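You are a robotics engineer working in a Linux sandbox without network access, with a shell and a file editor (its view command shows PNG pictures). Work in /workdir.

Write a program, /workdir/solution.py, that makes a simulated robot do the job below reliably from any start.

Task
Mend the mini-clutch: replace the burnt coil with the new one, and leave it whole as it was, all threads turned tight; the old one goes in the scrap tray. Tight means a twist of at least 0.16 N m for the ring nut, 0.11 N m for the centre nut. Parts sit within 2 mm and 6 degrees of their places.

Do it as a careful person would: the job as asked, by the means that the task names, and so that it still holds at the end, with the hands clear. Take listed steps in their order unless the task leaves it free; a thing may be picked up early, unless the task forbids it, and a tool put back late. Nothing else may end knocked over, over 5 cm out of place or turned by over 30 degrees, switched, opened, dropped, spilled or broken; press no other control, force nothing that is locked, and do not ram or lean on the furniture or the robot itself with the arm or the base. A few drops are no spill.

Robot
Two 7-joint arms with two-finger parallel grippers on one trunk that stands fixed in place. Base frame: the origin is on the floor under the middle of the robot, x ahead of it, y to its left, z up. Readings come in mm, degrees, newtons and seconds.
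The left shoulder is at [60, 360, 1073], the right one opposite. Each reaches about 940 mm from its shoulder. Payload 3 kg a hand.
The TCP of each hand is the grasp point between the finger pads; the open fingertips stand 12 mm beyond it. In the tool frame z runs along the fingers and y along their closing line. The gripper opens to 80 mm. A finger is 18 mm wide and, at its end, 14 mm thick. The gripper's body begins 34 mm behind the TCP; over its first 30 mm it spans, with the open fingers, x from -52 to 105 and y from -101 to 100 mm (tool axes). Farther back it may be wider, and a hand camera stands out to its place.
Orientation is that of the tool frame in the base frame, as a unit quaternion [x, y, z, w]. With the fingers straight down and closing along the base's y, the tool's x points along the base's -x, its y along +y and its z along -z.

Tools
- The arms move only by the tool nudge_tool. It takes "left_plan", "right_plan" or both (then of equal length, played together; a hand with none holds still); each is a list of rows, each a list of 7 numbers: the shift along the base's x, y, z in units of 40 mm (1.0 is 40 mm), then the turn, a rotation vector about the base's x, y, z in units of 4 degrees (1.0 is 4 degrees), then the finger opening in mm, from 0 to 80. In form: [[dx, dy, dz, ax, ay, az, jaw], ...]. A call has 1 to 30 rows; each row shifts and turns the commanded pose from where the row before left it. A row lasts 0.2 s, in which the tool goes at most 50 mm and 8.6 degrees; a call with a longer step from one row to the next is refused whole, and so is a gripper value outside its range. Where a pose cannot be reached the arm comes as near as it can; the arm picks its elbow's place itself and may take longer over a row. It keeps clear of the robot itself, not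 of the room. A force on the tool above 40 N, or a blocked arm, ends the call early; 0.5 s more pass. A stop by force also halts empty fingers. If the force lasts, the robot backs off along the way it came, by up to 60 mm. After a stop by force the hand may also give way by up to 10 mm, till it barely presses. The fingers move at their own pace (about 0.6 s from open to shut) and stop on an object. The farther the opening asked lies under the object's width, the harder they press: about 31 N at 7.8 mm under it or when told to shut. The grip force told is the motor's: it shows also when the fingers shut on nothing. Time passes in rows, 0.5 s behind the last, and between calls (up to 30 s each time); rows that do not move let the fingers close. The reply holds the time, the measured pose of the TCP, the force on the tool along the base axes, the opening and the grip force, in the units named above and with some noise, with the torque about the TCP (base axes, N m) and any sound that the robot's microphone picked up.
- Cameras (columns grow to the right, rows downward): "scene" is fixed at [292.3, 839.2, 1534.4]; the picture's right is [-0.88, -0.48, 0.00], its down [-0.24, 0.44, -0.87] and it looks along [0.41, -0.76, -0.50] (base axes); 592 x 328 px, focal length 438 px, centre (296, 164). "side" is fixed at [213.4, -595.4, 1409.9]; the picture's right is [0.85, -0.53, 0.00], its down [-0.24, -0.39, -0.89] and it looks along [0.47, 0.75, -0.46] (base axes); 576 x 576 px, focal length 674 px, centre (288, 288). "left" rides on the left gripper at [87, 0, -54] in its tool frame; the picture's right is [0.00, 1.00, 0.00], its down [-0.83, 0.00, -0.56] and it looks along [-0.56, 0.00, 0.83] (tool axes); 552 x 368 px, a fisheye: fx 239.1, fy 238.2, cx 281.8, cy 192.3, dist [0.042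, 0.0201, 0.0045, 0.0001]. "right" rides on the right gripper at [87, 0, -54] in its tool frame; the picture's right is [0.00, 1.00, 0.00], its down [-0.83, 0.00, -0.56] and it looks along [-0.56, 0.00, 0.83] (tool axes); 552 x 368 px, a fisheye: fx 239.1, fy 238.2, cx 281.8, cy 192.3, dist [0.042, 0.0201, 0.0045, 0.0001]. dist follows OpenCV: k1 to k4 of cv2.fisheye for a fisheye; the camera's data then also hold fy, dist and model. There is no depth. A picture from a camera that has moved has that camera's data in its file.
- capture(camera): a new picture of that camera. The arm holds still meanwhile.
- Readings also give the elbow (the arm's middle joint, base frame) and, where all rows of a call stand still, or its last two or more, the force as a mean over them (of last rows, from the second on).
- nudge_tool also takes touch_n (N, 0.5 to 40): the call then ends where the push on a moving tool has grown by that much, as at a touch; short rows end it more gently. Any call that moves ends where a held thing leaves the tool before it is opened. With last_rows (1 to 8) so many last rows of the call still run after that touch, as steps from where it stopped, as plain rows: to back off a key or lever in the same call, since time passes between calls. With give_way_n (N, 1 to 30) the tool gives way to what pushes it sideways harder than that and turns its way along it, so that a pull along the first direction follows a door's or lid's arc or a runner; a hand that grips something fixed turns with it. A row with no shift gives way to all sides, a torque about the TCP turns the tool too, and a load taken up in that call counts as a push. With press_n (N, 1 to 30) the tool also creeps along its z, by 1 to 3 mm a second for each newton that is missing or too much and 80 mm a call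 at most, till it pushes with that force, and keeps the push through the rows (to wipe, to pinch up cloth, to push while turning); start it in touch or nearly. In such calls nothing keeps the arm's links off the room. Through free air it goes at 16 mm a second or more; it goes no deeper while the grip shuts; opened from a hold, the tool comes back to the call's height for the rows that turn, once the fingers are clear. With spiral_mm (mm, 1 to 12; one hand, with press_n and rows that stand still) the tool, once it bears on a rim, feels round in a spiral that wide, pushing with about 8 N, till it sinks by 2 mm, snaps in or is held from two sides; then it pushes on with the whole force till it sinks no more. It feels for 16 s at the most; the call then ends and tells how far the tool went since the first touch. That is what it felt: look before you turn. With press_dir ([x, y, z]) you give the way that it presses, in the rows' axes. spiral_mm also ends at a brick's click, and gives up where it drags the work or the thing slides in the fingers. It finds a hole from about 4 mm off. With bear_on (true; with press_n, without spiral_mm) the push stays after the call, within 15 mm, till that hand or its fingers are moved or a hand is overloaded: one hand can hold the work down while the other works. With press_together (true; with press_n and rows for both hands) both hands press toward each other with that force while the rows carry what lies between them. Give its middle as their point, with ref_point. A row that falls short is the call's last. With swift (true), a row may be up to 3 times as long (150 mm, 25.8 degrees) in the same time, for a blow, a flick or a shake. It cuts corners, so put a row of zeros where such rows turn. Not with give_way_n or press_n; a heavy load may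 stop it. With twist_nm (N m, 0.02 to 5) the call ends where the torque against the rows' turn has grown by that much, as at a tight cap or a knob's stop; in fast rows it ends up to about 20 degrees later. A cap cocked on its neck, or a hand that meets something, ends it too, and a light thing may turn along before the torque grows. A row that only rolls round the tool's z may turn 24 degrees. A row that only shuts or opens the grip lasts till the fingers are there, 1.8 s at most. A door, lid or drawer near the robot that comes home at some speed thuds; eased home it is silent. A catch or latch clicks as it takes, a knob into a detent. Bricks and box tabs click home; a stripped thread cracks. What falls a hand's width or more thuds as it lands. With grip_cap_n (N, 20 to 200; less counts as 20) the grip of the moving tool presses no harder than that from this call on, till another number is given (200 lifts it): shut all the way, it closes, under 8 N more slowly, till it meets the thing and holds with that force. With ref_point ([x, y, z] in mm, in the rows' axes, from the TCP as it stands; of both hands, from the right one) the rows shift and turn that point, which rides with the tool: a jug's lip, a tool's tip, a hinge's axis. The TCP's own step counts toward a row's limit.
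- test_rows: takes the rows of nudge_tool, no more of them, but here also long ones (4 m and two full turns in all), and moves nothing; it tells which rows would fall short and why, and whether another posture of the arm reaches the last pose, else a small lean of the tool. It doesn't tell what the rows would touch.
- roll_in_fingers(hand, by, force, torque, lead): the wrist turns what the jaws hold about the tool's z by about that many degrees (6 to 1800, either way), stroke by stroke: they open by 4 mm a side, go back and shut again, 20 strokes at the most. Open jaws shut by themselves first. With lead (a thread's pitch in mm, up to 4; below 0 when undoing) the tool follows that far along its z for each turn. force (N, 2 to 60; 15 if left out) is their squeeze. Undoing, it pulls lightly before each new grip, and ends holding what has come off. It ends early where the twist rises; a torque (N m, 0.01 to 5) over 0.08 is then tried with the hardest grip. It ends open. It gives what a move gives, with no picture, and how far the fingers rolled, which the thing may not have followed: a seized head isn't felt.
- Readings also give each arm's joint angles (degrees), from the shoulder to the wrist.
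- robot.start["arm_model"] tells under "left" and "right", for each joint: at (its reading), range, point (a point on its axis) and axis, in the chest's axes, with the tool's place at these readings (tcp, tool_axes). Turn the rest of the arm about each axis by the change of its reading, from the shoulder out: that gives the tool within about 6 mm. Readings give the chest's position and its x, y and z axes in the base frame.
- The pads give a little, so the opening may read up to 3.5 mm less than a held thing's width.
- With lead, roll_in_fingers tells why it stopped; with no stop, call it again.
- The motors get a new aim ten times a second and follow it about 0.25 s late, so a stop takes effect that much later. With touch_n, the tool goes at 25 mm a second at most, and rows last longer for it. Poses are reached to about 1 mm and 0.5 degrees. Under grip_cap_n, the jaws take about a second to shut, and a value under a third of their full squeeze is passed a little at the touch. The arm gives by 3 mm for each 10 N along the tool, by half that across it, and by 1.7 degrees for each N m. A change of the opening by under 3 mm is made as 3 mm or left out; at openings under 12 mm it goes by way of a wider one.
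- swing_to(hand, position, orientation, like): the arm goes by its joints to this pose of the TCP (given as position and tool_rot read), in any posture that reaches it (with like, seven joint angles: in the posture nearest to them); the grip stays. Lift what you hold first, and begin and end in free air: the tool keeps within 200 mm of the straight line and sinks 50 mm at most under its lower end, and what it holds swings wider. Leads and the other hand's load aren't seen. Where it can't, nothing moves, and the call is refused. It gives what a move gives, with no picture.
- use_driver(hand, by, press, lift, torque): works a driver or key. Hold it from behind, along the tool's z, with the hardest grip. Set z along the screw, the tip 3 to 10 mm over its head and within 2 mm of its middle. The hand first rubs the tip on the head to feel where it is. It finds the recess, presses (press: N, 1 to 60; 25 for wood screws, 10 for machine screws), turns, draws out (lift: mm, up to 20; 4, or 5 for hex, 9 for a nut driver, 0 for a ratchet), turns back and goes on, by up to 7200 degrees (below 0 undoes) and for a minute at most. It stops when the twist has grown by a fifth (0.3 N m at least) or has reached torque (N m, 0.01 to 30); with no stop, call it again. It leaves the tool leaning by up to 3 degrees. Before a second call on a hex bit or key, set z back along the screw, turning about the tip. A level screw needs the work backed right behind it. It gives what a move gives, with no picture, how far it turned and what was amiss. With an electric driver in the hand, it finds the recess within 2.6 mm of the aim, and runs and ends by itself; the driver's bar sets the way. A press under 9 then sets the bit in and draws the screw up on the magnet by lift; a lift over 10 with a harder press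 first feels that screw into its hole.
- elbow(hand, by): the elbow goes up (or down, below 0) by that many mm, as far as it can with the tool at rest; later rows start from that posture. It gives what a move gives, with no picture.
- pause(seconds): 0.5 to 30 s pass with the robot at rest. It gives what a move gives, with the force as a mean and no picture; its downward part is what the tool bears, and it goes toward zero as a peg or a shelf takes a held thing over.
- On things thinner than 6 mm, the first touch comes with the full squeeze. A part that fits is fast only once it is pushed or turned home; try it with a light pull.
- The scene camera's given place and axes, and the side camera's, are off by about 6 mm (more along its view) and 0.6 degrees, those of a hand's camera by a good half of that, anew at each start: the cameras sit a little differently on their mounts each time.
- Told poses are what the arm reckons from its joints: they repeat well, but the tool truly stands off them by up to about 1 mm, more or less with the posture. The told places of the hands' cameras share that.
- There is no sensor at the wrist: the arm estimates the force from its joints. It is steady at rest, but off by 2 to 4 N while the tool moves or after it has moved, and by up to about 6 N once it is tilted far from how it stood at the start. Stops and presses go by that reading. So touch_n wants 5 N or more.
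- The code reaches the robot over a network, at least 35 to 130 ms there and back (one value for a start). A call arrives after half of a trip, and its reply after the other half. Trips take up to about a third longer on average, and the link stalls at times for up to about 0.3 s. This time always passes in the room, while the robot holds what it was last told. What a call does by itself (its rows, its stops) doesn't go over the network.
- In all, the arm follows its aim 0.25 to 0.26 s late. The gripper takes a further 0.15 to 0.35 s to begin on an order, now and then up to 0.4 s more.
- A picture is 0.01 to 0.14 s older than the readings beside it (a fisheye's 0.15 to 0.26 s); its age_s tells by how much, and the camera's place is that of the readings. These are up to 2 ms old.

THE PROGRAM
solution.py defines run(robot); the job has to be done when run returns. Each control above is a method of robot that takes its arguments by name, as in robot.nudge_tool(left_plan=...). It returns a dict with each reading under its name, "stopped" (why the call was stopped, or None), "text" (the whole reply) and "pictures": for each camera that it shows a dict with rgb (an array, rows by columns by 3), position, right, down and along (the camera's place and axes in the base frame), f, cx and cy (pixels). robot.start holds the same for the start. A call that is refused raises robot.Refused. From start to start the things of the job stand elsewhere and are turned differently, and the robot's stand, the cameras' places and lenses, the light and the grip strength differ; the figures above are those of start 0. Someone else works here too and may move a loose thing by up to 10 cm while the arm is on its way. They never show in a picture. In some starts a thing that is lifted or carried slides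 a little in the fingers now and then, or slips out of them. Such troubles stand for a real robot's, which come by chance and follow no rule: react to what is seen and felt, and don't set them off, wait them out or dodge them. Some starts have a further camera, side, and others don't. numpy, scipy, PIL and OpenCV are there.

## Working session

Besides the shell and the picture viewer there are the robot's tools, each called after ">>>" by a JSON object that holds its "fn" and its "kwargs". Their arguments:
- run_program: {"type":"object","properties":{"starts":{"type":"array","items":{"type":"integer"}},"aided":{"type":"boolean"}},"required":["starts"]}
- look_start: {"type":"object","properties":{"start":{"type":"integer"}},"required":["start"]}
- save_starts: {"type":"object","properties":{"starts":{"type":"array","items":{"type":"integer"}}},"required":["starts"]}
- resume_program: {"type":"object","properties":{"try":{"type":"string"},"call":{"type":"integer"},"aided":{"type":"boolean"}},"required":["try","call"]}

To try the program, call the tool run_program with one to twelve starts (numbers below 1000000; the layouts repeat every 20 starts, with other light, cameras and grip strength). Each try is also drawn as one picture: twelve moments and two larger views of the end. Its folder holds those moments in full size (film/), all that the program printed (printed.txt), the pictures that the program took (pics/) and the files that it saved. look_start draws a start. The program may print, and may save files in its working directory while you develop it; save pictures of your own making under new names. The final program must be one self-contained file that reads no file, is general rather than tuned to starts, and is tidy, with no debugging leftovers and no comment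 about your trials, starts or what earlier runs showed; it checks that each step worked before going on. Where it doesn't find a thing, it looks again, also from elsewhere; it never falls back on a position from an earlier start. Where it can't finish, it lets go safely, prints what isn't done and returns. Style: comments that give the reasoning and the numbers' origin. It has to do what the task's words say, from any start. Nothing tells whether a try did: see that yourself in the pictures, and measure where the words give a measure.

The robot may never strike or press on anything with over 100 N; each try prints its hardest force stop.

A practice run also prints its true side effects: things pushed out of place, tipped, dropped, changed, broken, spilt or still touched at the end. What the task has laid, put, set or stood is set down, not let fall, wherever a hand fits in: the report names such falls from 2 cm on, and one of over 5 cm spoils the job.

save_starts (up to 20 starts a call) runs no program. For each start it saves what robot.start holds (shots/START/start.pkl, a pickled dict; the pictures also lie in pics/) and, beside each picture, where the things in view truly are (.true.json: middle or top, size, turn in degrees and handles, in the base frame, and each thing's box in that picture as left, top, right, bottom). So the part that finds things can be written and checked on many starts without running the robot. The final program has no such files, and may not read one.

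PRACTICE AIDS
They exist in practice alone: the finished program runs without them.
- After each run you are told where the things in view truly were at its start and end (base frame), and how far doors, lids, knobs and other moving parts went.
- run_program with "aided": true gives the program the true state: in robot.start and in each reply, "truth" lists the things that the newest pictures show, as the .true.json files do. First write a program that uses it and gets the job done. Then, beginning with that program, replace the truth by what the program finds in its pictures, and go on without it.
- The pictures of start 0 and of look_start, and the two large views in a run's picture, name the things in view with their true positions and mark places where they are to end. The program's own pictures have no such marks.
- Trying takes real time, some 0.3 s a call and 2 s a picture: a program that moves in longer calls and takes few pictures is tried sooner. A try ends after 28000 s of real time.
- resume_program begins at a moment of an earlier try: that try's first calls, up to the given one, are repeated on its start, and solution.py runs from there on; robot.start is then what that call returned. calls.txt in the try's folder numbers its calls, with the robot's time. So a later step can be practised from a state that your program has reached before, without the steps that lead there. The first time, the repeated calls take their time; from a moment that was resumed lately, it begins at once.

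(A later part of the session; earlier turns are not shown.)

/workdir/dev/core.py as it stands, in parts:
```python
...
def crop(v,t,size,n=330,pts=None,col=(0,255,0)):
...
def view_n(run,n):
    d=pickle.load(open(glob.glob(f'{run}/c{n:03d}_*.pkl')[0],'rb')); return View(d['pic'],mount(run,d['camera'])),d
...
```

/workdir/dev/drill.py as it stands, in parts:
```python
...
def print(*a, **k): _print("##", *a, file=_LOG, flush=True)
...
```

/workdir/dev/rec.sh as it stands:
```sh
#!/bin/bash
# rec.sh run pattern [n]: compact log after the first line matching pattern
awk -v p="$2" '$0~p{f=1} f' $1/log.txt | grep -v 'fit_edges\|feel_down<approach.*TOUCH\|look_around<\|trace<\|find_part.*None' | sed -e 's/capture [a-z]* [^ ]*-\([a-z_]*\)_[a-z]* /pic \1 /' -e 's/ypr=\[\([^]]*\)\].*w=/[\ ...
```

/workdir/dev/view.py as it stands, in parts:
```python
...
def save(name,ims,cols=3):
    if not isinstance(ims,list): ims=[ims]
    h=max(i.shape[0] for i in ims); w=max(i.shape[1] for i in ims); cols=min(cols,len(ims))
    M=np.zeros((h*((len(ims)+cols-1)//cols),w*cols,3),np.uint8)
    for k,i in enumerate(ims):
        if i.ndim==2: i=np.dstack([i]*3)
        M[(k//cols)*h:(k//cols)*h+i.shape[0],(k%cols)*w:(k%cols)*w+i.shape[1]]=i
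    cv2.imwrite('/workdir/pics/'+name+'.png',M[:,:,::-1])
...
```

>>> {"fn": "run_program", "kwargs": {"starts": [101,102,103,105,109,110,111,0,2,3,12,17], "aided": true}}

```text
start 101: the program ran to its end; ended at 1900 s after 1057 calls; force stops 0; side effects: cl scrap was pushed out of place; cl burnt coil was dropped, not set down; cl plate was dropped, not set down; cl coil was dropped, not set down; cl pulley was dropped, not set down; picture: runs/053_start101/film.png
truly, at the start (base frame, mm): new coil middle [791.0, -103.0, 852.0], turned -96.0 degrees; six-rib pulley middle [720.0, 90.0, 992.0], turned -90.0 degrees; clutch plate middle [720.0, 90.0, 1013.0], turned -90.0 degrees; dust cap middle [720.0, 90.0, 1036.0], turned -90.0 degrees; burnt coil middle [705.0, 90.0, 982.0], turned -90.0 degrees; scrap top [615.0, -140.0, 844.0], turned -90.0 degrees
truly, at the end (base frame, mm): 
truly, parts that move: spare ring pliers grip turns from 0 (shut) to 9 (open) degrees: -0 at the start, -0 to -0 on the way, -0 at the end

start 102: the program ran to its end; ended at 2282 s after 1277 calls; force stops 0; side effects: cl pulley was dropped, not set down; cl burnt coil was dropped, not set down; cl coil was dropped, not set down; cl plate was dropped, not set down; picture: runs/053_start102/film.png
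truly, at the start (base frame, mm): new coil middle [783.0, -143.0, 852.0], turned -87.0 degrees; six-rib pulley middle [720.0, 90.0, 992.0], turned -90.0 degrees; clutch plate middle [720.0, 90.0, 1013.0], turned -90.0 degrees; dust cap middle [720.0, 90.0, 1036.0], turned -90.0 degrees; burnt coil middle [705.0, 90.0, 982.0], turned -90.0 degrees; scrap top [615.0, -140.0, 844.0], turned -90.0 degrees; leaflet middle [961.0, 188.0, 973.0], turned -90.0 degrees
truly, at the end (base frame, mm): 
truly, parts that move: spare ring pliers grip turns from 0 (shut) to 9 (open) degrees: -0 at the start, -0 to -0 on the way, -0 at the end

start 103: the program ran to its end; ended at 5869 s after 3871 calls; force stops 19, the hardest at 58 N; side effects: none; picture: runs/053_start103/film.png
truly, at the start (base frame, mm): new coil middle [767.0, -63.0, 852.0], turned -81.0 degrees; six-rib pulley middle [720.0, 90.0, 992.0], turned -90.0 degrees; clutch plate middle [720.0, 90.0, 1013.0], turned -90.0 degrees; dust cap middle [720.0, 90.0, 1036.0], turned -90.0 degrees; burnt coil middle [705.0, 90.0, 982.0], turned -90.0 degrees; scrap top [615.0, -140.0, 844.0], turned -90.0 degrees
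truly, at the end (base frame, mm): new coil middle [746.0, -127.0, 852.0], turned -106.0 degrees; six-rib pulley middle [720.0, 90.0, 992.0], turned -94.0 degrees; clutch plate middle [732.0, 105.0, 1026.0], turned -152.0 degrees; ring nut middle [720.0, 90.0, 1013.0], turned -90.0 degrees; centre nut middle [580.0, 319.0, 845.0], turned 89.0 degrees; dust cap middle [585.0, 389.0, 849.0], turned -121.0 degrees; burnt coil middle [705.0, 90.0, 982.0], turned -90.0 degrees; scrap top [615.0, -140.0, 844.0], turned -90.0 degrees; scrap tray middle [615.0, -140.0, 855.0], turned -90.0 degrees; leaflet middle [986.0, 71.0, 973.0], turned -79.0 degrees; spare ring pliers middle [951.0, -343.0, 845.0], turned 168.0 degrees; spare ring pliers grip middle [958.0, -379.0, 845.0], turned to -0.0 degrees (shut 0.0, open 9.0); two-groove pulley middle [1089.0, -290.0, 859.0], turned 0.0 degrees
truly, parts that move: spare ring pliers grip turns from 0 (shut) to 9 (open) degrees: -0 at the start, -0 to -0 on the way, -0 at the end

start 105: the program ran to its end; ended at 2048 s after 1118 calls; force stops 0; side effects: cl shim on the floor; cl plate was dropped, not set down; cl burnt coil was dropped, not set down; cl coil was dropped, not set down; picture: runs/053_start105/film.png
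truly, at the start (base frame, mm): new coil middle [773.0, -73.0, 852.0], turned -88.0 degrees; six-rib pulley middle [720.0, 90.0, 992.0], turned -90.0 degrees; clutch plate middle [720.0, 90.0, 1013.0], turned -90.0 degrees; dust cap middle [720.0, 90.0, 1036.0], turned -90.0 degrees; burnt coil middle [705.0, 90.0, 982.0], turned -90.0 degrees; scrap top [615.0, -140.0, 844.0], turned -90.0 degrees; scrap tray middle [615.0, -140.0, 855.0], turned -90.0 degrees
truly, at the end (base frame, mm): new coil middle [706.0, 90.0, 982.0], turned -89.0 degrees; six-rib pulley middle [808.0, 273.0, 856.0], turned -68.0 degrees; clutch plate middle [709.0, 363.0, 853.0], turned -174.0 degrees; ring nut middle [634.0, 252.0, 845.0], turned -13.0 degrees; centre nut middle [579.0, 318.0, 845.0], turned -120.0 degrees; dust cap middle [655.0, 414.0, 849.0], turned -92.0 degrees; burnt coil middle [621.0, -139.0, 856.0], turned -91.0 degrees; scrap top [615.0, -140.0, 844.0], turned -90.0 degrees; leaflet middle [968.0, 25.0, 973.0], turned -83.0 degrees; scrap tray middle [615.0, -140.0, 855.0], turned -90.0 degrees
truly, parts that move: spare ring pliers grip turns from 0 (shut) to 9 (open) degrees: -0 at the start, -0 to -0 on the way, -0 at the end

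start 109: the program ran to its end; ended at 2628 s after 1538 calls; force stops 2, the hardest at 40 N; side effects: cl burnt coil was dropped, not set down; cl coil was dropped, not set down; cl plate was dropped, not set down; cl pulley was dropped, not set down; picture: runs/053_start109/film.png
truly, at the start (base frame, mm): new coil middle [765.0, -120.0, 852.0], turned -81.0 degrees; six-rib pulley middle [720.0, 90.0, 992.0], turned -90.0 degrees; clutch plate middle [720.0, 90.0, 1013.0], turned -90.0 degrees; dust cap middle [720.0, 90.0, 1036.0], turned -90.0 degrees; burnt coil middle [705.0, 90.0, 982.0], turned -90.0 degrees; scrap top [615.0, -140.0, 844.0], turned -90.0 degrees; scrap tray middle [615.0, -140.0, 855.0], turned -90.0 degrees
truly, at the end (base frame, mm): new coil middle [899.0, -184.0, 852.0], turned -99.0 degrees; six-rib pulley middle [780.0, 269.0, 888.0], turned 43.0 degrees; gap shim middle [618.0, 150.0, 849.0], turned 56.0 degrees; clutch plate middle [678.0, 397.0, 853.0], turned -47.0 degrees; ring nut middle [633.0, 259.0, 845.0], turned 125.0 degrees; centre nut middle [753.0, 374.0, 847.0], turned -71.0 degrees; dust cap middle [583.0, 392.0, 849.0], turned -57.0 degrees; burnt coil middle [611.0, -143.0, 856.0], turned 113.0 degrees; scrap top [615.0, -140.0, 844.0], turned -90.0 degrees; leaflet middle [992.0, 84.0, 973.0], turned -92.0 degrees; scrap tray middle [615.0, -140.0, 855.0], turned -90.0 degrees
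truly, parts that move: spare ring pliers grip turns from 0 (shut) to 9 (open) degrees: -0 at the start, -0 to -0 on the way, -0 at the end

start 110: the program crashed; ended at 1369 s after 861 calls; force stops 0; side effects: cl shim is still touched; picture: runs/053_start110/film.png
truly, at the start (base frame, mm): new coil middle [766.0, -84.0, 852.0], turned -96.0 degrees; six-rib pulley middle [720.0, 90.0, 992.0], turned -90.0 degrees; clutch plate middle [720.0, 90.0, 1013.0], turned -90.0 degrees; dust cap middle [720.0, 90.0, 1036.0], turned -90.0 degrees; burnt coil middle [705.0, 90.0, 982.0], turned -90.0 degrees; scrap top [615.0, -140.0, 844.0], turned -90.0 degrees; scrap tray middle [615.0, -140.0, 855.0], turned -90.0 degrees
truly, at the end (base frame, mm): new coil middle [766.0, -84.0, 852.0], turned -96.0 degrees; six-rib pulley middle [720.0, 90.0, 992.0], turned -90.0 degrees; gap shim middle [574.0, 136.0, 844.0], turned -106.0 degrees; clutch plate middle [679.0, 397.0, 853.0], turned -90.0 degrees; ring nut middle [720.0, 90.0, 1013.0], turned -90.0 degrees; centre nut middle [666.0, 414.0, 871.0], turned -66.0 degrees; dust cap middle [586.0, 392.0, 849.0], turned -125.0 degrees; burnt coil middle [705.0, 90.0, 982.0], turned -90.0 degrees; scrap top [615.0, -140.0, 844.0], turned -90.0 degrees; scrap tray middle [615.0, -140.0, 855.0], turned -90.0 degrees; leaflet middle [984.0, 186.0, 973.0], turned -88.0 degrees
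truly, parts that move: spare ring pliers grip turns from 0 (shut) to 9 (open) degrees: -0 at the start, -0 to -0 on the way, -0 at the end
Traceback (most recent call last):
  File "solution.py", line 1473, in run
    ok = ok and attempt(job.left, part, lambda: job.carry(job.left, part, toward), True)
                ~~~~~~~^^^^^^^^^^^^^^^^^^^^^^^^^^^^^^^^^^^^^^^^^^^^^^^^^^^^^^^^^^^^^^^^^
  File "solution.py", line 1463, in attempt
    try: step(); print("OUTCOME ok", part.name); return True
         ~~~~^^
  File "solution.py", line 1473, in <lambda>
    ok = ok and attempt(job.left, part, lambda: job.carry(job.left, part, toward), True)
                                                ~~~~~~~~~^^^^^^^^^^^^^^^^^^^^^^^^
  File "solution.py", line 1426, in _carry2
    return _carry(self, hand, part, put)
  File "solution.py", line 936, in carry
    self.trace(hand, part)
    ~~~~~~~~~~^^^^^^^^^^^^
  File "solution.py", line 1088, in trace
    self.fish(hand, form)
    ~~~~~~~~~^^^^^^^^^^^^
  File "solution.py", line 1101, in fish
    self.lay_aside(hand, part, hand.aim[4])
    ~~~~~~~~~~~~~~^^^^^^^^^^^^^^^^^^^^^^^^^
  File "solution.py", line 1108, in lay_aside
    self.ferry(hand.by(30, step=8), self.place_for(part), part.yaw * bool(part.lean)).to(lean=lean).go()
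                                    ~~~~~~~~~~~~~~^^^^^^
  File "solution.py", line 1251, in place_for
    return self.bench.free_place(self.axis + part.park, part.radius + 10, 20, self.shunned(part))
                                 ~~~~~~~~~~^~~~~~~~~~~
ValueError: operands could not be broadcast together with shapes (2,) (0,)

start 111: the program ran to its end; ended at 2917 s after 1692 calls; force stops 14, the hardest at 47 N; side effects: cl plate on the floor; picture: runs/053_start111/film.png
truly, at the start (base frame, mm): new coil middle [778.0, -170.0, 852.0], turned -81.0 degrees; six-rib pulley middle [720.0, 40.0, 992.0], turned -90.0 degrees; clutch plate middle [720.0, 40.0, 1013.0], turned -90.0 degrees; dust cap middle [720.0, 40.0, 1036.0], turned -90.0 degrees; burnt coil middle [705.0, 40.0, 982.0], turned -90.0 degrees; scrap top [615.0, -190.0, 844.0], turned -90.0 degrees; scrap tray middle [615.0, -190.0, 855.0], turned -90.0 degrees
truly, at the end (base frame, mm): new coil middle [625.0, -163.0, 856.0], turned 98.0 degrees; six-rib pulley middle [729.0, 65.0, 1016.0], turned -111.0 degrees; gap shim middle [595.0, 105.0, 857.0], turned -72.0 degrees; clutch plate middle [664.0, 538.0, 13.0], turned -69.0 degrees; ring nut middle [636.0, 206.0, 845.0], turned 64.0 degrees; centre nut middle [700.0, 118.0, 853.0], turned 32.0 degrees; dust cap middle [587.0, 342.0, 849.0], turned 77.0 degrees; burnt coil middle [706.0, 40.0, 982.0], turned -90.0 degrees; scrap top [615.0, -193.0, 844.0], turned -86.0 degrees; leaflet middle [956.0, 154.0, 973.0], turned -86.0 degrees; scrap tray middle [615.0, -193.0, 855.0], turned -86.0 degrees
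truly, parts that move: spare ring pliers grip turns from 0 (shut) to 9 (open) degrees: -0 at the start, -0 to -0 on the way, -0 at the end

start 0: the program ran to its end; ended at 2513 s after 1446 calls; force stops 0; side effects: cl pulley on the floor; cl ring nut on the floor; cl nut on the floor; cl plate was dropped, not set down; cl burnt coil was dropped, not set down; cl coil was dropped, not set down; picture: runs/053_start0/film.png
truly, at the start (base frame, mm): new coil middle [782.0, -76.0, 852.0], turned -108.0 degrees; six-rib pulley middle [720.0, 140.0, 992.0], turned -90.0 degrees; clutch plate middle [720.0, 140.0, 1013.0], turned -90.0 degrees; dust cap middle [720.0, 140.0, 1036.0], turned -90.0 degrees; burnt coil middle [705.0, 140.0, 982.0], turned -90.0 degrees; scrap top [615.0, -90.0, 844.0], turned -90.0 degrees
truly, at the end (base frame, mm): 
truly, parts that move: spare ring pliers grip turns from 0 (shut) to 9 (open) degrees: -0 at the start, -0 to -0 on the way, -0 at the end

start 2: the program ran to its end; ended at 2872 s after 1612 calls; force stops 0; side effects: cl burnt coil on the floor; cl shim on the floor; cl cap on the floor; cl burnt coil was dropped, not set down; cl coil was dropped, not set down; cl plate was dropped, not set down; picture: runs/053_start2/film.png
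truly, at the start (base frame, mm): new coil middle [783.0, -143.0, 852.0], turned -87.0 degrees; six-rib pulley middle [720.0, 90.0, 992.0], turned -90.0 degrees; clutch plate middle [720.0, 90.0, 1013.0], turned -90.0 degrees; dust cap middle [720.0, 90.0, 1036.0], turned -90.0 degrees; burnt coil middle [705.0, 90.0, 982.0], turned -90.0 degrees; scrap top [615.0, -140.0, 844.0], turned -90.0 degrees; scrap tray middle [615.0, -140.0, 855.0], turned -90.0 degrees; leaflet middle [961.0, 188.0, 973.0], turned -90.0 degrees
truly, at the end (base frame, mm): new coil middle [706.0, 90.0, 982.0], turned -89.0 degrees; six-rib pulley middle [718.0, 220.0, 856.0], turned 52.0 degrees; clutch plate middle [678.0, 396.0, 853.0], turned 107.0 degrees; ring nut middle [634.0, 257.0, 845.0], turned -175.0 degrees; centre nut middle [578.0, 322.0, 845.0], turned 87.0 degrees; dust cap middle [1109.0, 886.0, 13.0], turned -156.0 degrees; burnt coil middle [259.0, -116.0, 30.0], turned 59.0 degrees; scrap top [615.0, -140.0, 844.0], turned -90.0 degrees; leaflet middle [980.0, 185.0, 973.0], turned -96.0 degrees; scrap tray middle [615.0, -140.0, 855.0], turned -90.0 degrees
truly, parts that move: spare ring pliers grip turns from 0 (shut) to 9 (open) degrees: -0 at the start, -0 to -0 on the way, -0 at the end

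start 3: the program ran to its end; ended at 3298 s after 2060 calls; force stops 15, the hardest at 56 N; side effects: cl cap on the floor; picture: runs/053_start3/film.png
truly, at the start (base frame, mm): new coil middle [767.0, -63.0, 852.0], turned -81.0 degrees; six-rib pulley middle [720.0, 90.0, 992.0], turned -90.0 degrees; clutch plate middle [720.0, 90.0, 1013.0], turned -90.0 degrees; dust cap middle [720.0, 90.0, 1036.0], turned -90.0 degrees; burnt coil middle [705.0, 90.0, 982.0], turned -90.0 degrees; scrap top [615.0, -140.0, 844.0], turned -90.0 degrees; scrap tray middle [615.0, -140.0, 855.0], turned -90.0 degrees
truly, at the end (base frame, mm): new coil middle [869.0, -109.0, 852.0], turned 11.0 degrees; six-rib pulley middle [720.0, 90.0, 992.0], turned -93.0 degrees; clutch plate middle [736.0, 99.0, 1026.0], turned -92.0 degrees; ring nut middle [720.0, 90.0, 1013.0], turned -90.0 degrees; centre nut middle [581.0, 321.0, 845.0], turned 97.0 degrees; dust cap middle [819.0, 577.0, 9.0], turned 36.0 degrees; burnt coil middle [705.0, 90.0, 982.0], turned -90.0 degrees; scrap top [615.0, -140.0, 844.0], turned -90.0 degrees; leaflet middle [1000.0, 76.0, 973.0], turned -76.0 degrees; scrap tray middle [615.0, -140.0, 855.0], turned -90.0 degrees
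truly, parts that move: spare ring pliers grip turns from 0 (shut) to 9 (open) degrees: -0 at the start, -0 to -0 on the way, -0 at the end

start 12: the program ran to its end; ended at 2939 s after 1792 calls; force stops 31, the hardest at 62 N; side effects: cl nut on the floor; cl cap on the floor; picture: runs/053_start12/film.png
truly, at the start (base frame, mm): new coil middle [764.0, -109.0, 852.0], turned -103.0 degrees; six-rib pulley middle [720.0, 90.0, 992.0], turned -90.0 degrees; clutch plate middle [720.0, 90.0, 1013.0], turned -90.0 degrees; dust cap middle [720.0, 90.0, 1036.0], turned -90.0 degrees; burnt coil middle [705.0, 90.0, 982.0], turned -90.0 degrees; scrap top [615.0, -140.0, 844.0], turned -90.0 degrees
truly, at the end (base frame, mm): new coil middle [978.0, -441.0, 855.0], turned 134.0 degrees; six-rib pulley middle [730.0, 114.0, 1016.0], turned -115.0 degrees; gap shim middle [596.0, 155.0, 857.0], turned 101.0 degrees; clutch plate middle [680.0, 398.0, 853.0], turned -30.0 degrees; ring nut middle [633.0, 253.0, 845.0], turned 66.0 degrees; dust cap middle [816.0, 1317.0, 9.0], turned 113.0 degrees; burnt coil middle [706.0, 90.0, 982.0], turned -89.0 degrees; scrap top [615.0, -140.0, 844.0], turned -90.0 degrees; leaflet middle [981.0, 20.0, 973.0], turned -82.0 degrees; scrap tray middle [615.0, -140.0, 855.0], turned -90.0 degrees
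truly, parts that move: spare ring pliers grip turns from 0 (shut) to 9 (open) degrees: -0 at the start, -0 to -0 on the way, -0 at the end

start 17: the program ran to its end; ended at 3202 s after 2128 calls; force stops 4, the hardest at 53 N; side effects: cl nut on the floor; cl cap on the floor; picture: runs/053_start17/film.png
truly, at the start (base frame, mm): new coil middle [766.0, -151.0, 852.0], turned -91.0 degrees; six-rib pulley middle [720.0, 90.0, 992.0], turned -90.0 degrees; clutch plate middle [720.0, 90.0, 1013.0], turned -90.0 degrees; dust cap middle [720.0, 90.0, 1036.0], turned -90.0 degrees; burnt coil middle [705.0, 90.0, 982.0], turned -90.0 degrees; scrap top [615.0, -140.0, 844.0], turned -90.0 degrees
truly, at the end (base frame, mm): new coil middle [618.0, -116.0, 856.0], turned 113.0 degrees; six-rib pulley middle [720.0, 90.0, 992.0], turned -90.0 degrees; clutch plate middle [708.0, 104.0, 1026.0], turned -109.0 degrees; dust cap middle [-52.0, 1254.0, 13.0], turned 105.0 degrees; burnt coil middle [705.0, 90.0, 982.0], turned -90.0 degrees; scrap top [623.0, -149.0, 844.0], turned -89.0 degrees; leaflet middle [950.0, 140.0, 973.0], turned -74.0 degrees; scrap tray middle [623.0, -149.0, 855.0], turned -89.0 degrees
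truly, parts that move: spare ring pliers grip turns from 0 (shut) to 9 (open) degrees: -0 at the start, -0 to -0 on the way, -0 at the end
```

```bash
cd /workdir; python3 dev/drops.py runs/053_* | cut -c1-210 | sort -k3,4 -s
```

```text
{'dust cap': (20, 4), 'centre nut': (19, 8), 'clutch plate': (17, 7), 'gap shim': (14, 4), 'ring nut': (15, 1), 'pulley': (11, 6), 'burnt coil': (6, 1), 'new coil': (11, 7)} 113 38
101 #913 burnt coil 84 None ok  {'lifted': 1, 'does not go down': 3}
2 #1358 burnt coil 116 (-461,-206,-810) tilt 90 FAIL  {'is not on the shaft': 10, 'the jaws read 29.5 mm ': 1}
0 #225 centre nut 34 (-14,9,191) tilt 180 FAIL  {'the jaws read 7.2 mm o': 7, 'the jaws miss': 1, 'the jaws read 7.5 mm o': 1, 'the hand has no room a': 1, 'the hand does not get ': 1}
101 #223 centre nut 101 (-37,61,13) tilt 0 FAIL  {'the hand has no room a': 2, 'the hand does not get ': 2, 'the jaws read 7.2 mm o': 4, 'the jaws read 7.6 mm o': 3}
102 #363 centre nut 0 (-21,64,15) tilt 104 FAIL  {'the hand does not get ': 3, 'the hand has no room a': 5, 'the jaws read 7.4 mm o': 3}
103 #436 centre nut 0 (-55,66,13) tilt 180 ok  {'lifted': 1, 'the jaws read 15.9 mm ': 1, 'had tumbled': 3, 'the jaws do not fit th': 1, 'slipped out of the fin': 1, 'the jaws read 15.7 mm ': 1}
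109 #220 centre nut 102 (-10,15,191) tilt 0 FAIL  {'the jaws read 7.3 mm o': 11}
110 #289 centre nut 68 (-13,16,191) tilt 180 FAIL  {'the jaws read 7.4 mm o': 11}
111 #308 centre nut 65 (-22,82,13) tilt 0 FAIL  {'the jaws miss': 3, 'the hand does not get ': 3, 'the jaws read 7.2 mm o': 2, 'the hand has no room a': 2}
12 #474 centre nut 34 None FAIL stops=5 {'the jaws read 7.3 mm o': 6, 'the left arm was stopp': 5}
17 #400 centre nut 67 None FAIL  {'the jaws read 7.2 mm o': 11}
0 #459 clutch plate 138 (-74,125,13) tilt 180 FAIL  {'the jaws miss': 2, 'slid': 3, 'is not where it was': 2, 'is not on the shaft': 4}
101 #412 clutch plate 103 (-95,325,13) tilt 180 FAIL  {'the jaws miss': 2, 'slid': 5, 'is not where it was': 4}
103 #694 clutch plate 69 (-4,18,186) tilt 23 FAIL  {'the fingers do not go ': 11}
110 #536 clutch plate 34 (0,0,173) tilt 0 FAIL  {'does not go down': 11}
111 #446 clutch plate 138 (-56,498,-827) tilt 0 FAIL  {'is not on the shaft': 11}
17 #647 clutch plate 34 (-6,18,186) tilt 23 FAIL  {'the fingers do not go ': 11}
3 #489 clutch plate 34 (-2,18,186) tilt 23 FAIL  {'the fingers do not go ': 11}
102 #138 dust cap 70 (-12,350,13) tilt 90 ok  {'the jaws do not fit th': 1, 'had tumbled': 3}
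103 #143 dust cap 131 (-8,168,9) tilt 180 ok stops=2 {'the jaws do not fit th': 2, 'slid': 1, 'had tumbled': 2}
12 #76 dust cap 131 (96,1227,-831) tilt 180 FAIL  {'the jaws read 13.8 mm ': 10, 'the jaws read 14.0 mm ': 1}
17 #73 dust cap 99 (-772,1164,-827) tilt 90 FAIL  {'the jaws read 13.8 mm ': 9, 'the jaws read 14.1 mm ': 2}
2 #69 dust cap 99 (389,796,-827) tilt 90 FAIL  {'the jaws read 13.8 mm ': 11}
3 #71 dust cap 132 (99,487,-831) tilt 180 FAIL  {'the jaws read 14.0 mm ': 10, 'the jaws read 13.8 mm ': 1}
102 #598 gap shim 141 (-73,24,5) tilt 15 FAIL  {'the hand has no room a': 4, 'the jaws read 16.8 mm ': 7}
105 #471 gap shim 56 (-560,105,-839) tilt 0 FAIL  {'the jaws read 16.8 mm ': 11}
109 #668 gap shim 86 (-98,50,4) tilt 9 FAIL  {'slid': 1, 'is not where it was pu': 1, 'the jaws read 16.9 mm ': 9}
2 #663 gap shim 84 None FAIL  {'the jaws read 16.8 mm ': 11}
0 #1272 new coil 6 None FAIL  {'is not where it was': 5, 'is not on the shaft': 5, 'the plug of  does not ': 1}
103 #2130 new coil 133 (49,-151,12) tilt 0 FAIL  {'lifted': 1, 'does not go down': 10}
109 #1391 new coil 6 (178,-253,12) tilt 180 FAIL stops=2 {'the jaws miss': 1, 'the hand has no room a': 5, 'slid': 1, 'is not on the shaft': 2, 'the plug of  does not ': 2}
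111 #1538 new coil 65 (-103,-192,16) tilt 0 FAIL  {'the hand has no room a': 5, 'slid': 1, 'the plug of  does not ': 5}
12 #1546 new coil 6 (258,-531,15) tilt 172 FAIL  {'the plug of  does not ': 11}
17 #1968 new coil 65 (-120,-197,16) tilt 0 FAIL  {'the hand has no room a': 5, 'slid': 1, 'the plug of  does not ': 5}
3 #1934 new coil 9 (184,-210,12) tilt 0 FAIL  {'the hand has no room a': 7, 'slid': 1, 'the plug of  does not ': 3}
0 #1019 pulley 127 None FAIL  {'the jaws miss': 4, 'is not on the shaft': 4, 'slid': 3}
109 #1106 pulley 132 (60,179,48) tilt 90 FAIL  {'is not on the shaft': 9, 'the jaws read 29.6 mm ': 2}
102 #976 pulley 33 (-1,267,16) tilt 180 FAIL  {'the jaws miss': 7, 'slid': 4}
111 #980 pulley 66 (-1,26,176) tilt 47 FAIL stops=2 {'the jaws read 0.0 mm o': 9, 'the jaws read 38.5 mm ': 1, 'the jaws read 38.8 mm ': 1}
2 #1176 pulley 98 (1,129,16) tilt 180 FAIL  {'the jaws miss': 4, 'slid': 3, 'is not on the shaft': 4}
12 #977 pulley 99 (4,25,177) tilt 49 FAIL stops=2 {'the jaws read 0.0 mm o': 10, 'the jaws read 39.3 mm ': 1}
0 #817 ring nut 127 None FAIL  {'is not on the shaft': 11}
111 #765 ring nut 126 (-50,59,13) tilt 180 ok  {'is not on the shaft': 1, 'the hand does not get ': 2, 'slid': 2, 'the jaws miss': 1, 'lifted': 1}
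2 #1044 ring nut 32 (-39,61,15) tilt 6 ok  {'is not on the shaft': 3, 'the hand has no room a': 1, 'slid': 1, 'lifted': 1}
```

```bash
cd /workdir && python3 dev/drops.py -v runs/053_* | grep -v FAIL | sed -e "s/{.*//" | awk '{$1="";$2=""; print}' | sort -s -k1,2 | sed -e 's/ ok *//' | awk '{k=$1" "$2; if ($2 ~ /^[0-9]/) k=$1; if(k!=p){printf "\n%s:", k; p=k}; sub(k,""); printf " |%s", $0}' | cut -c1-900
```

```text
 : |
burnt coil: |   148 None |   84 None |   100 None |   148 (-119,-39,12) tilt 0 |   132 (-191,-92,12) tilt 0
centre nut: |   135 (-62,105,5) tilt 0 |   34 (-153,107,7) tilt 104 |   0 (-55,66,13) tilt 180 |   134 (-119,245,8) tilt 96 |   67 (-101,174,5) tilt 0 |   34 (0,0,199) tilt 0 |   134 (-118,269,7) tilt 104 |   135 (-65,105,5) tilt 0 |   68 (-124,174,5) tilt 180 |   34 (-21,137,5) tilt 0 |   0 (-124,24,5) tilt 0
clutch plate: |   69 (0,0,173) tilt 0 |   69 (-29,144,13) tilt 0 |   134 (79,106,20) tilt 10 |   98 (20,141,13) tilt 0 |   69 (0,0,173) tilt 0 |   103 (-10,147,13) tilt 0 |   69 (0,0,173) tilt 0 |   69 (-11,162,13) tilt 0 |   137 (149,338,13) tilt 0 |   69 (-3,143,13) tilt 0
dust cap: |   66 (0,0,197) tilt 0 |   0 (-76,298,13) tilt 90 |   33 (0,0,197) tilt 0 |   132 (-74,43,9) tilt 0 |   99 (-110,281,9) tilt 0 |   70 (-12,350,13) tilt 90 |   99 (-79,57,9) tilt 0 |   131 (-8,168,9) tilt 180stops=2 |   66 (0,0,197) tilt 0 |   131 (-81,177,9) tilt 0 |   33 (0,0,197) tilt 0 |   33 (-212,197,9) tilt 0 |   99 (-139,263,9) tilt 180 |   33 (63,360,9) tilt 0 |   66 (0,0,197) tilt 0 |   99 (-204,274,13) tilt 90
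gap shim: |   85 None |   84 (-90,121,1) tilt 0 |   113 None |   56 None |   140 (-99,51,4) tilt 10 |   142 (-101,53,4) tilt 11 |   28 (0,0,181) tilt 0 |   105 (-125,65,17) tilt 0 |   141 (-98,48,4) tilt 9 |   1 (-171,-24,1) tilt 180
new coil: |   123 None |   62 None |   120 (40,-147,12) tilt 0 |   126 (27,-138,12) tilt 0
pulley: |   101 None |   33 (0,0,152) tilt 0 |   34 (43,216,20) tilt 4 |   67 None |   68 (0,0,152) tilt 0
ring nut: |   31 None |   63 None |   124 (-82,104,5) tilt 0 |   62 (-60,159,5) tilt 0 |   62 (-3,6,179) tilt 18 |   93 (-63,141,5) tilt 0 |   125 (-124,225,5) tilt 0 |   125 (-80,159,5) tilt 0 |   126 (-50,59,13) tilt 180 |   1 (-52,95,10) tilt 17 |   123 (-86,162,5) tilt 180 |   123 (-67,125,5) tilt 180 |   31 (0,0,182) tilt 0 |   32 (-39,61,15) tilt 6
```

```bash
cd /workdir && cat > /tmp/v.py <<'EOF'
exec(open('/workdir/dev/core.py').read())
from PIL import Image
def nth(run,after,k=0,pat=''):
    ns=sorted(int(re.match(r'c(\d+)_',os.path.basename(f))[1]) for f in glob.glob(run+f'/c*{pat}*.pkl'))
    return [n for n in ns if n>after][k]
ims=[]
for s,after,k,pat,t,size in ((103,694,2,'',(716,108,1026),170),(111,980,2,'',(719,66,1016),170),(109,220,2,'',(710,105,1031),110),(12,474,0,'',(720,90,1000),260),
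                     (101,412,0,'look_closely',(625,415,853),150),(0,459,0,'look_closely',(646,265,853),150),(102,976,0,'',(719,357,856),150),(109,1391,1,'',(898,-163,852),170)):
    run=f'/workdir/runs/053_start{s}'; n=nth(run,after,k,pat)
    v,d=view_n(run,n)
    names={103:'plate',111:'pulley',109:'nut' if after<500 else 'new coil',12:'centre nut',101:'plate',0:'plate',102:'pulley'}[s]
    tt=[x for x in d['truth'] if x['name'].endswith(names) and 'two' not in x['name'] and 'ring' not in x['name']]
    print(s,n,[(x['centre'],x.get('tilt')) for x in tt])
    ims.append(crop(v,tt[0]['centre'] if tt else t,size))
Image.fromarray(np.vstack([np.hstack(ims[:4]),np.hstack(ims[4:])])).save('/workdir/pics/a1.png')
EOF
python3 /tmp/v.py; grep -h ">> lower ring" runs/052_*/log.txt runs/047_*/log.txt | awk '{printf "%s ", $NF}'; echo; dev/rec.sh runs/053_start12 "^474 " 30 | grep -v "pic look" | head -20
```

```text
103 701 [([716.0, 108.0, 1026.0], 23)]
111 987 [([719.0, 66.0, 1016.0], 47)]
109 227 [([710.0, 105.0, 1031.0], 0)]
12 477 []
101 478 [([647.0, 407.0, 853.0], 180)]
0 516 [([648.0, 281.0, 853.0], 180)]
102 979 [([719.0, 357.0, 856.0], 180)]
109 1396 [([898.0, -163.0, 852.0], 180)]
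1.1 0.3 0.5 0.8 -1.1 -0.8 -1.0 -0.5 -0.4 4.4 0.3 0.0 0.4 0.8 0.4 0.2 -0.6 -0.6 0.1 0.8 -0.1 0.2 0.2 0.2 0.3 -0.4 0.3 -0.6 -0.2 -0.9 0.9 0.3 0.4 -0.7 3.1 0.3 0.5 -1.1 -0.7 -0.2 -0.0 0.4 0.6 0.8 -0.2 
474 _ferry2<toward centrenut l jaw=26 p=[702.0, 118.8, 1071.1] [81.9 0.2 -0. ] w=26.8 ['heard: thud, thud']
## EXPERIMENT let go of the centre nut at 34 axis 720 90; trying again
 >> find_part centre nut [658.1 144. ]
 >> find_part centre nut [732.75 173.4 ]
 >> find_part centre nut [707.6 144.25]
 >> find_part centre nut [667.15 157.8 ]
 >> find_part centre nut [715.7 7.75]
 >> find_part centre nut [784.6 129.8]
 >> search centre nut None
488 arrive<pick_from_shaft centrenut l jaw=27 p=[720.6, 90.3, 1102.7] [ 0.3 -0.2 0.1] w=26.8 
489 settle<grasp centrenut l jaw=26 p=[721.1, 90.6, 1065.0] [ 0.3 -0.2 0.1] w=26.8 
490 settle<grasp centrenut l jaw=26 p=[719.5, 89.8, 1062.6] [ 0.3 -0.2 0.1] w=26.8 
491 settle<grasp centrenut l jaw=26 p=[720.3, 89.3, 1061.7] [ 0.3 -0.2 0.1] w=26.8 
492 settle<grasp centrenut l jaw=26 p=[720.3, 89.3, 1061.7] [ 0.3 -0.2 0.1] w=26.8 
493 settle<grasp centrenut l jaw=26 p=[719.8, 90.6, 1061.6] [ 0.3 -0.2 0.1] w=26.8 
494 feel_down<grasp centrenut l jaw=26 {'touch_n': 7} p=[719.5, 89.6, 1049.5] [ 0.3 -0.2 0.1] w=26.8 
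495 shut<clasp centrenut l jaw=0 {'grip_cap_n': 30} p=[721.1, 89.9, 1050.5] [ 0.3 -0.2 0.1] w=7.3 
496 clasp<grasp centrenut l jaw=26 p=[721.1, 89.9, 1050.6] [ 0.3 -0.2 0.1] w=26.3 
## the jaws read 7.3 mm on the centre nut; trying again
 >> find_part centre nut [755.4 140.5]
```

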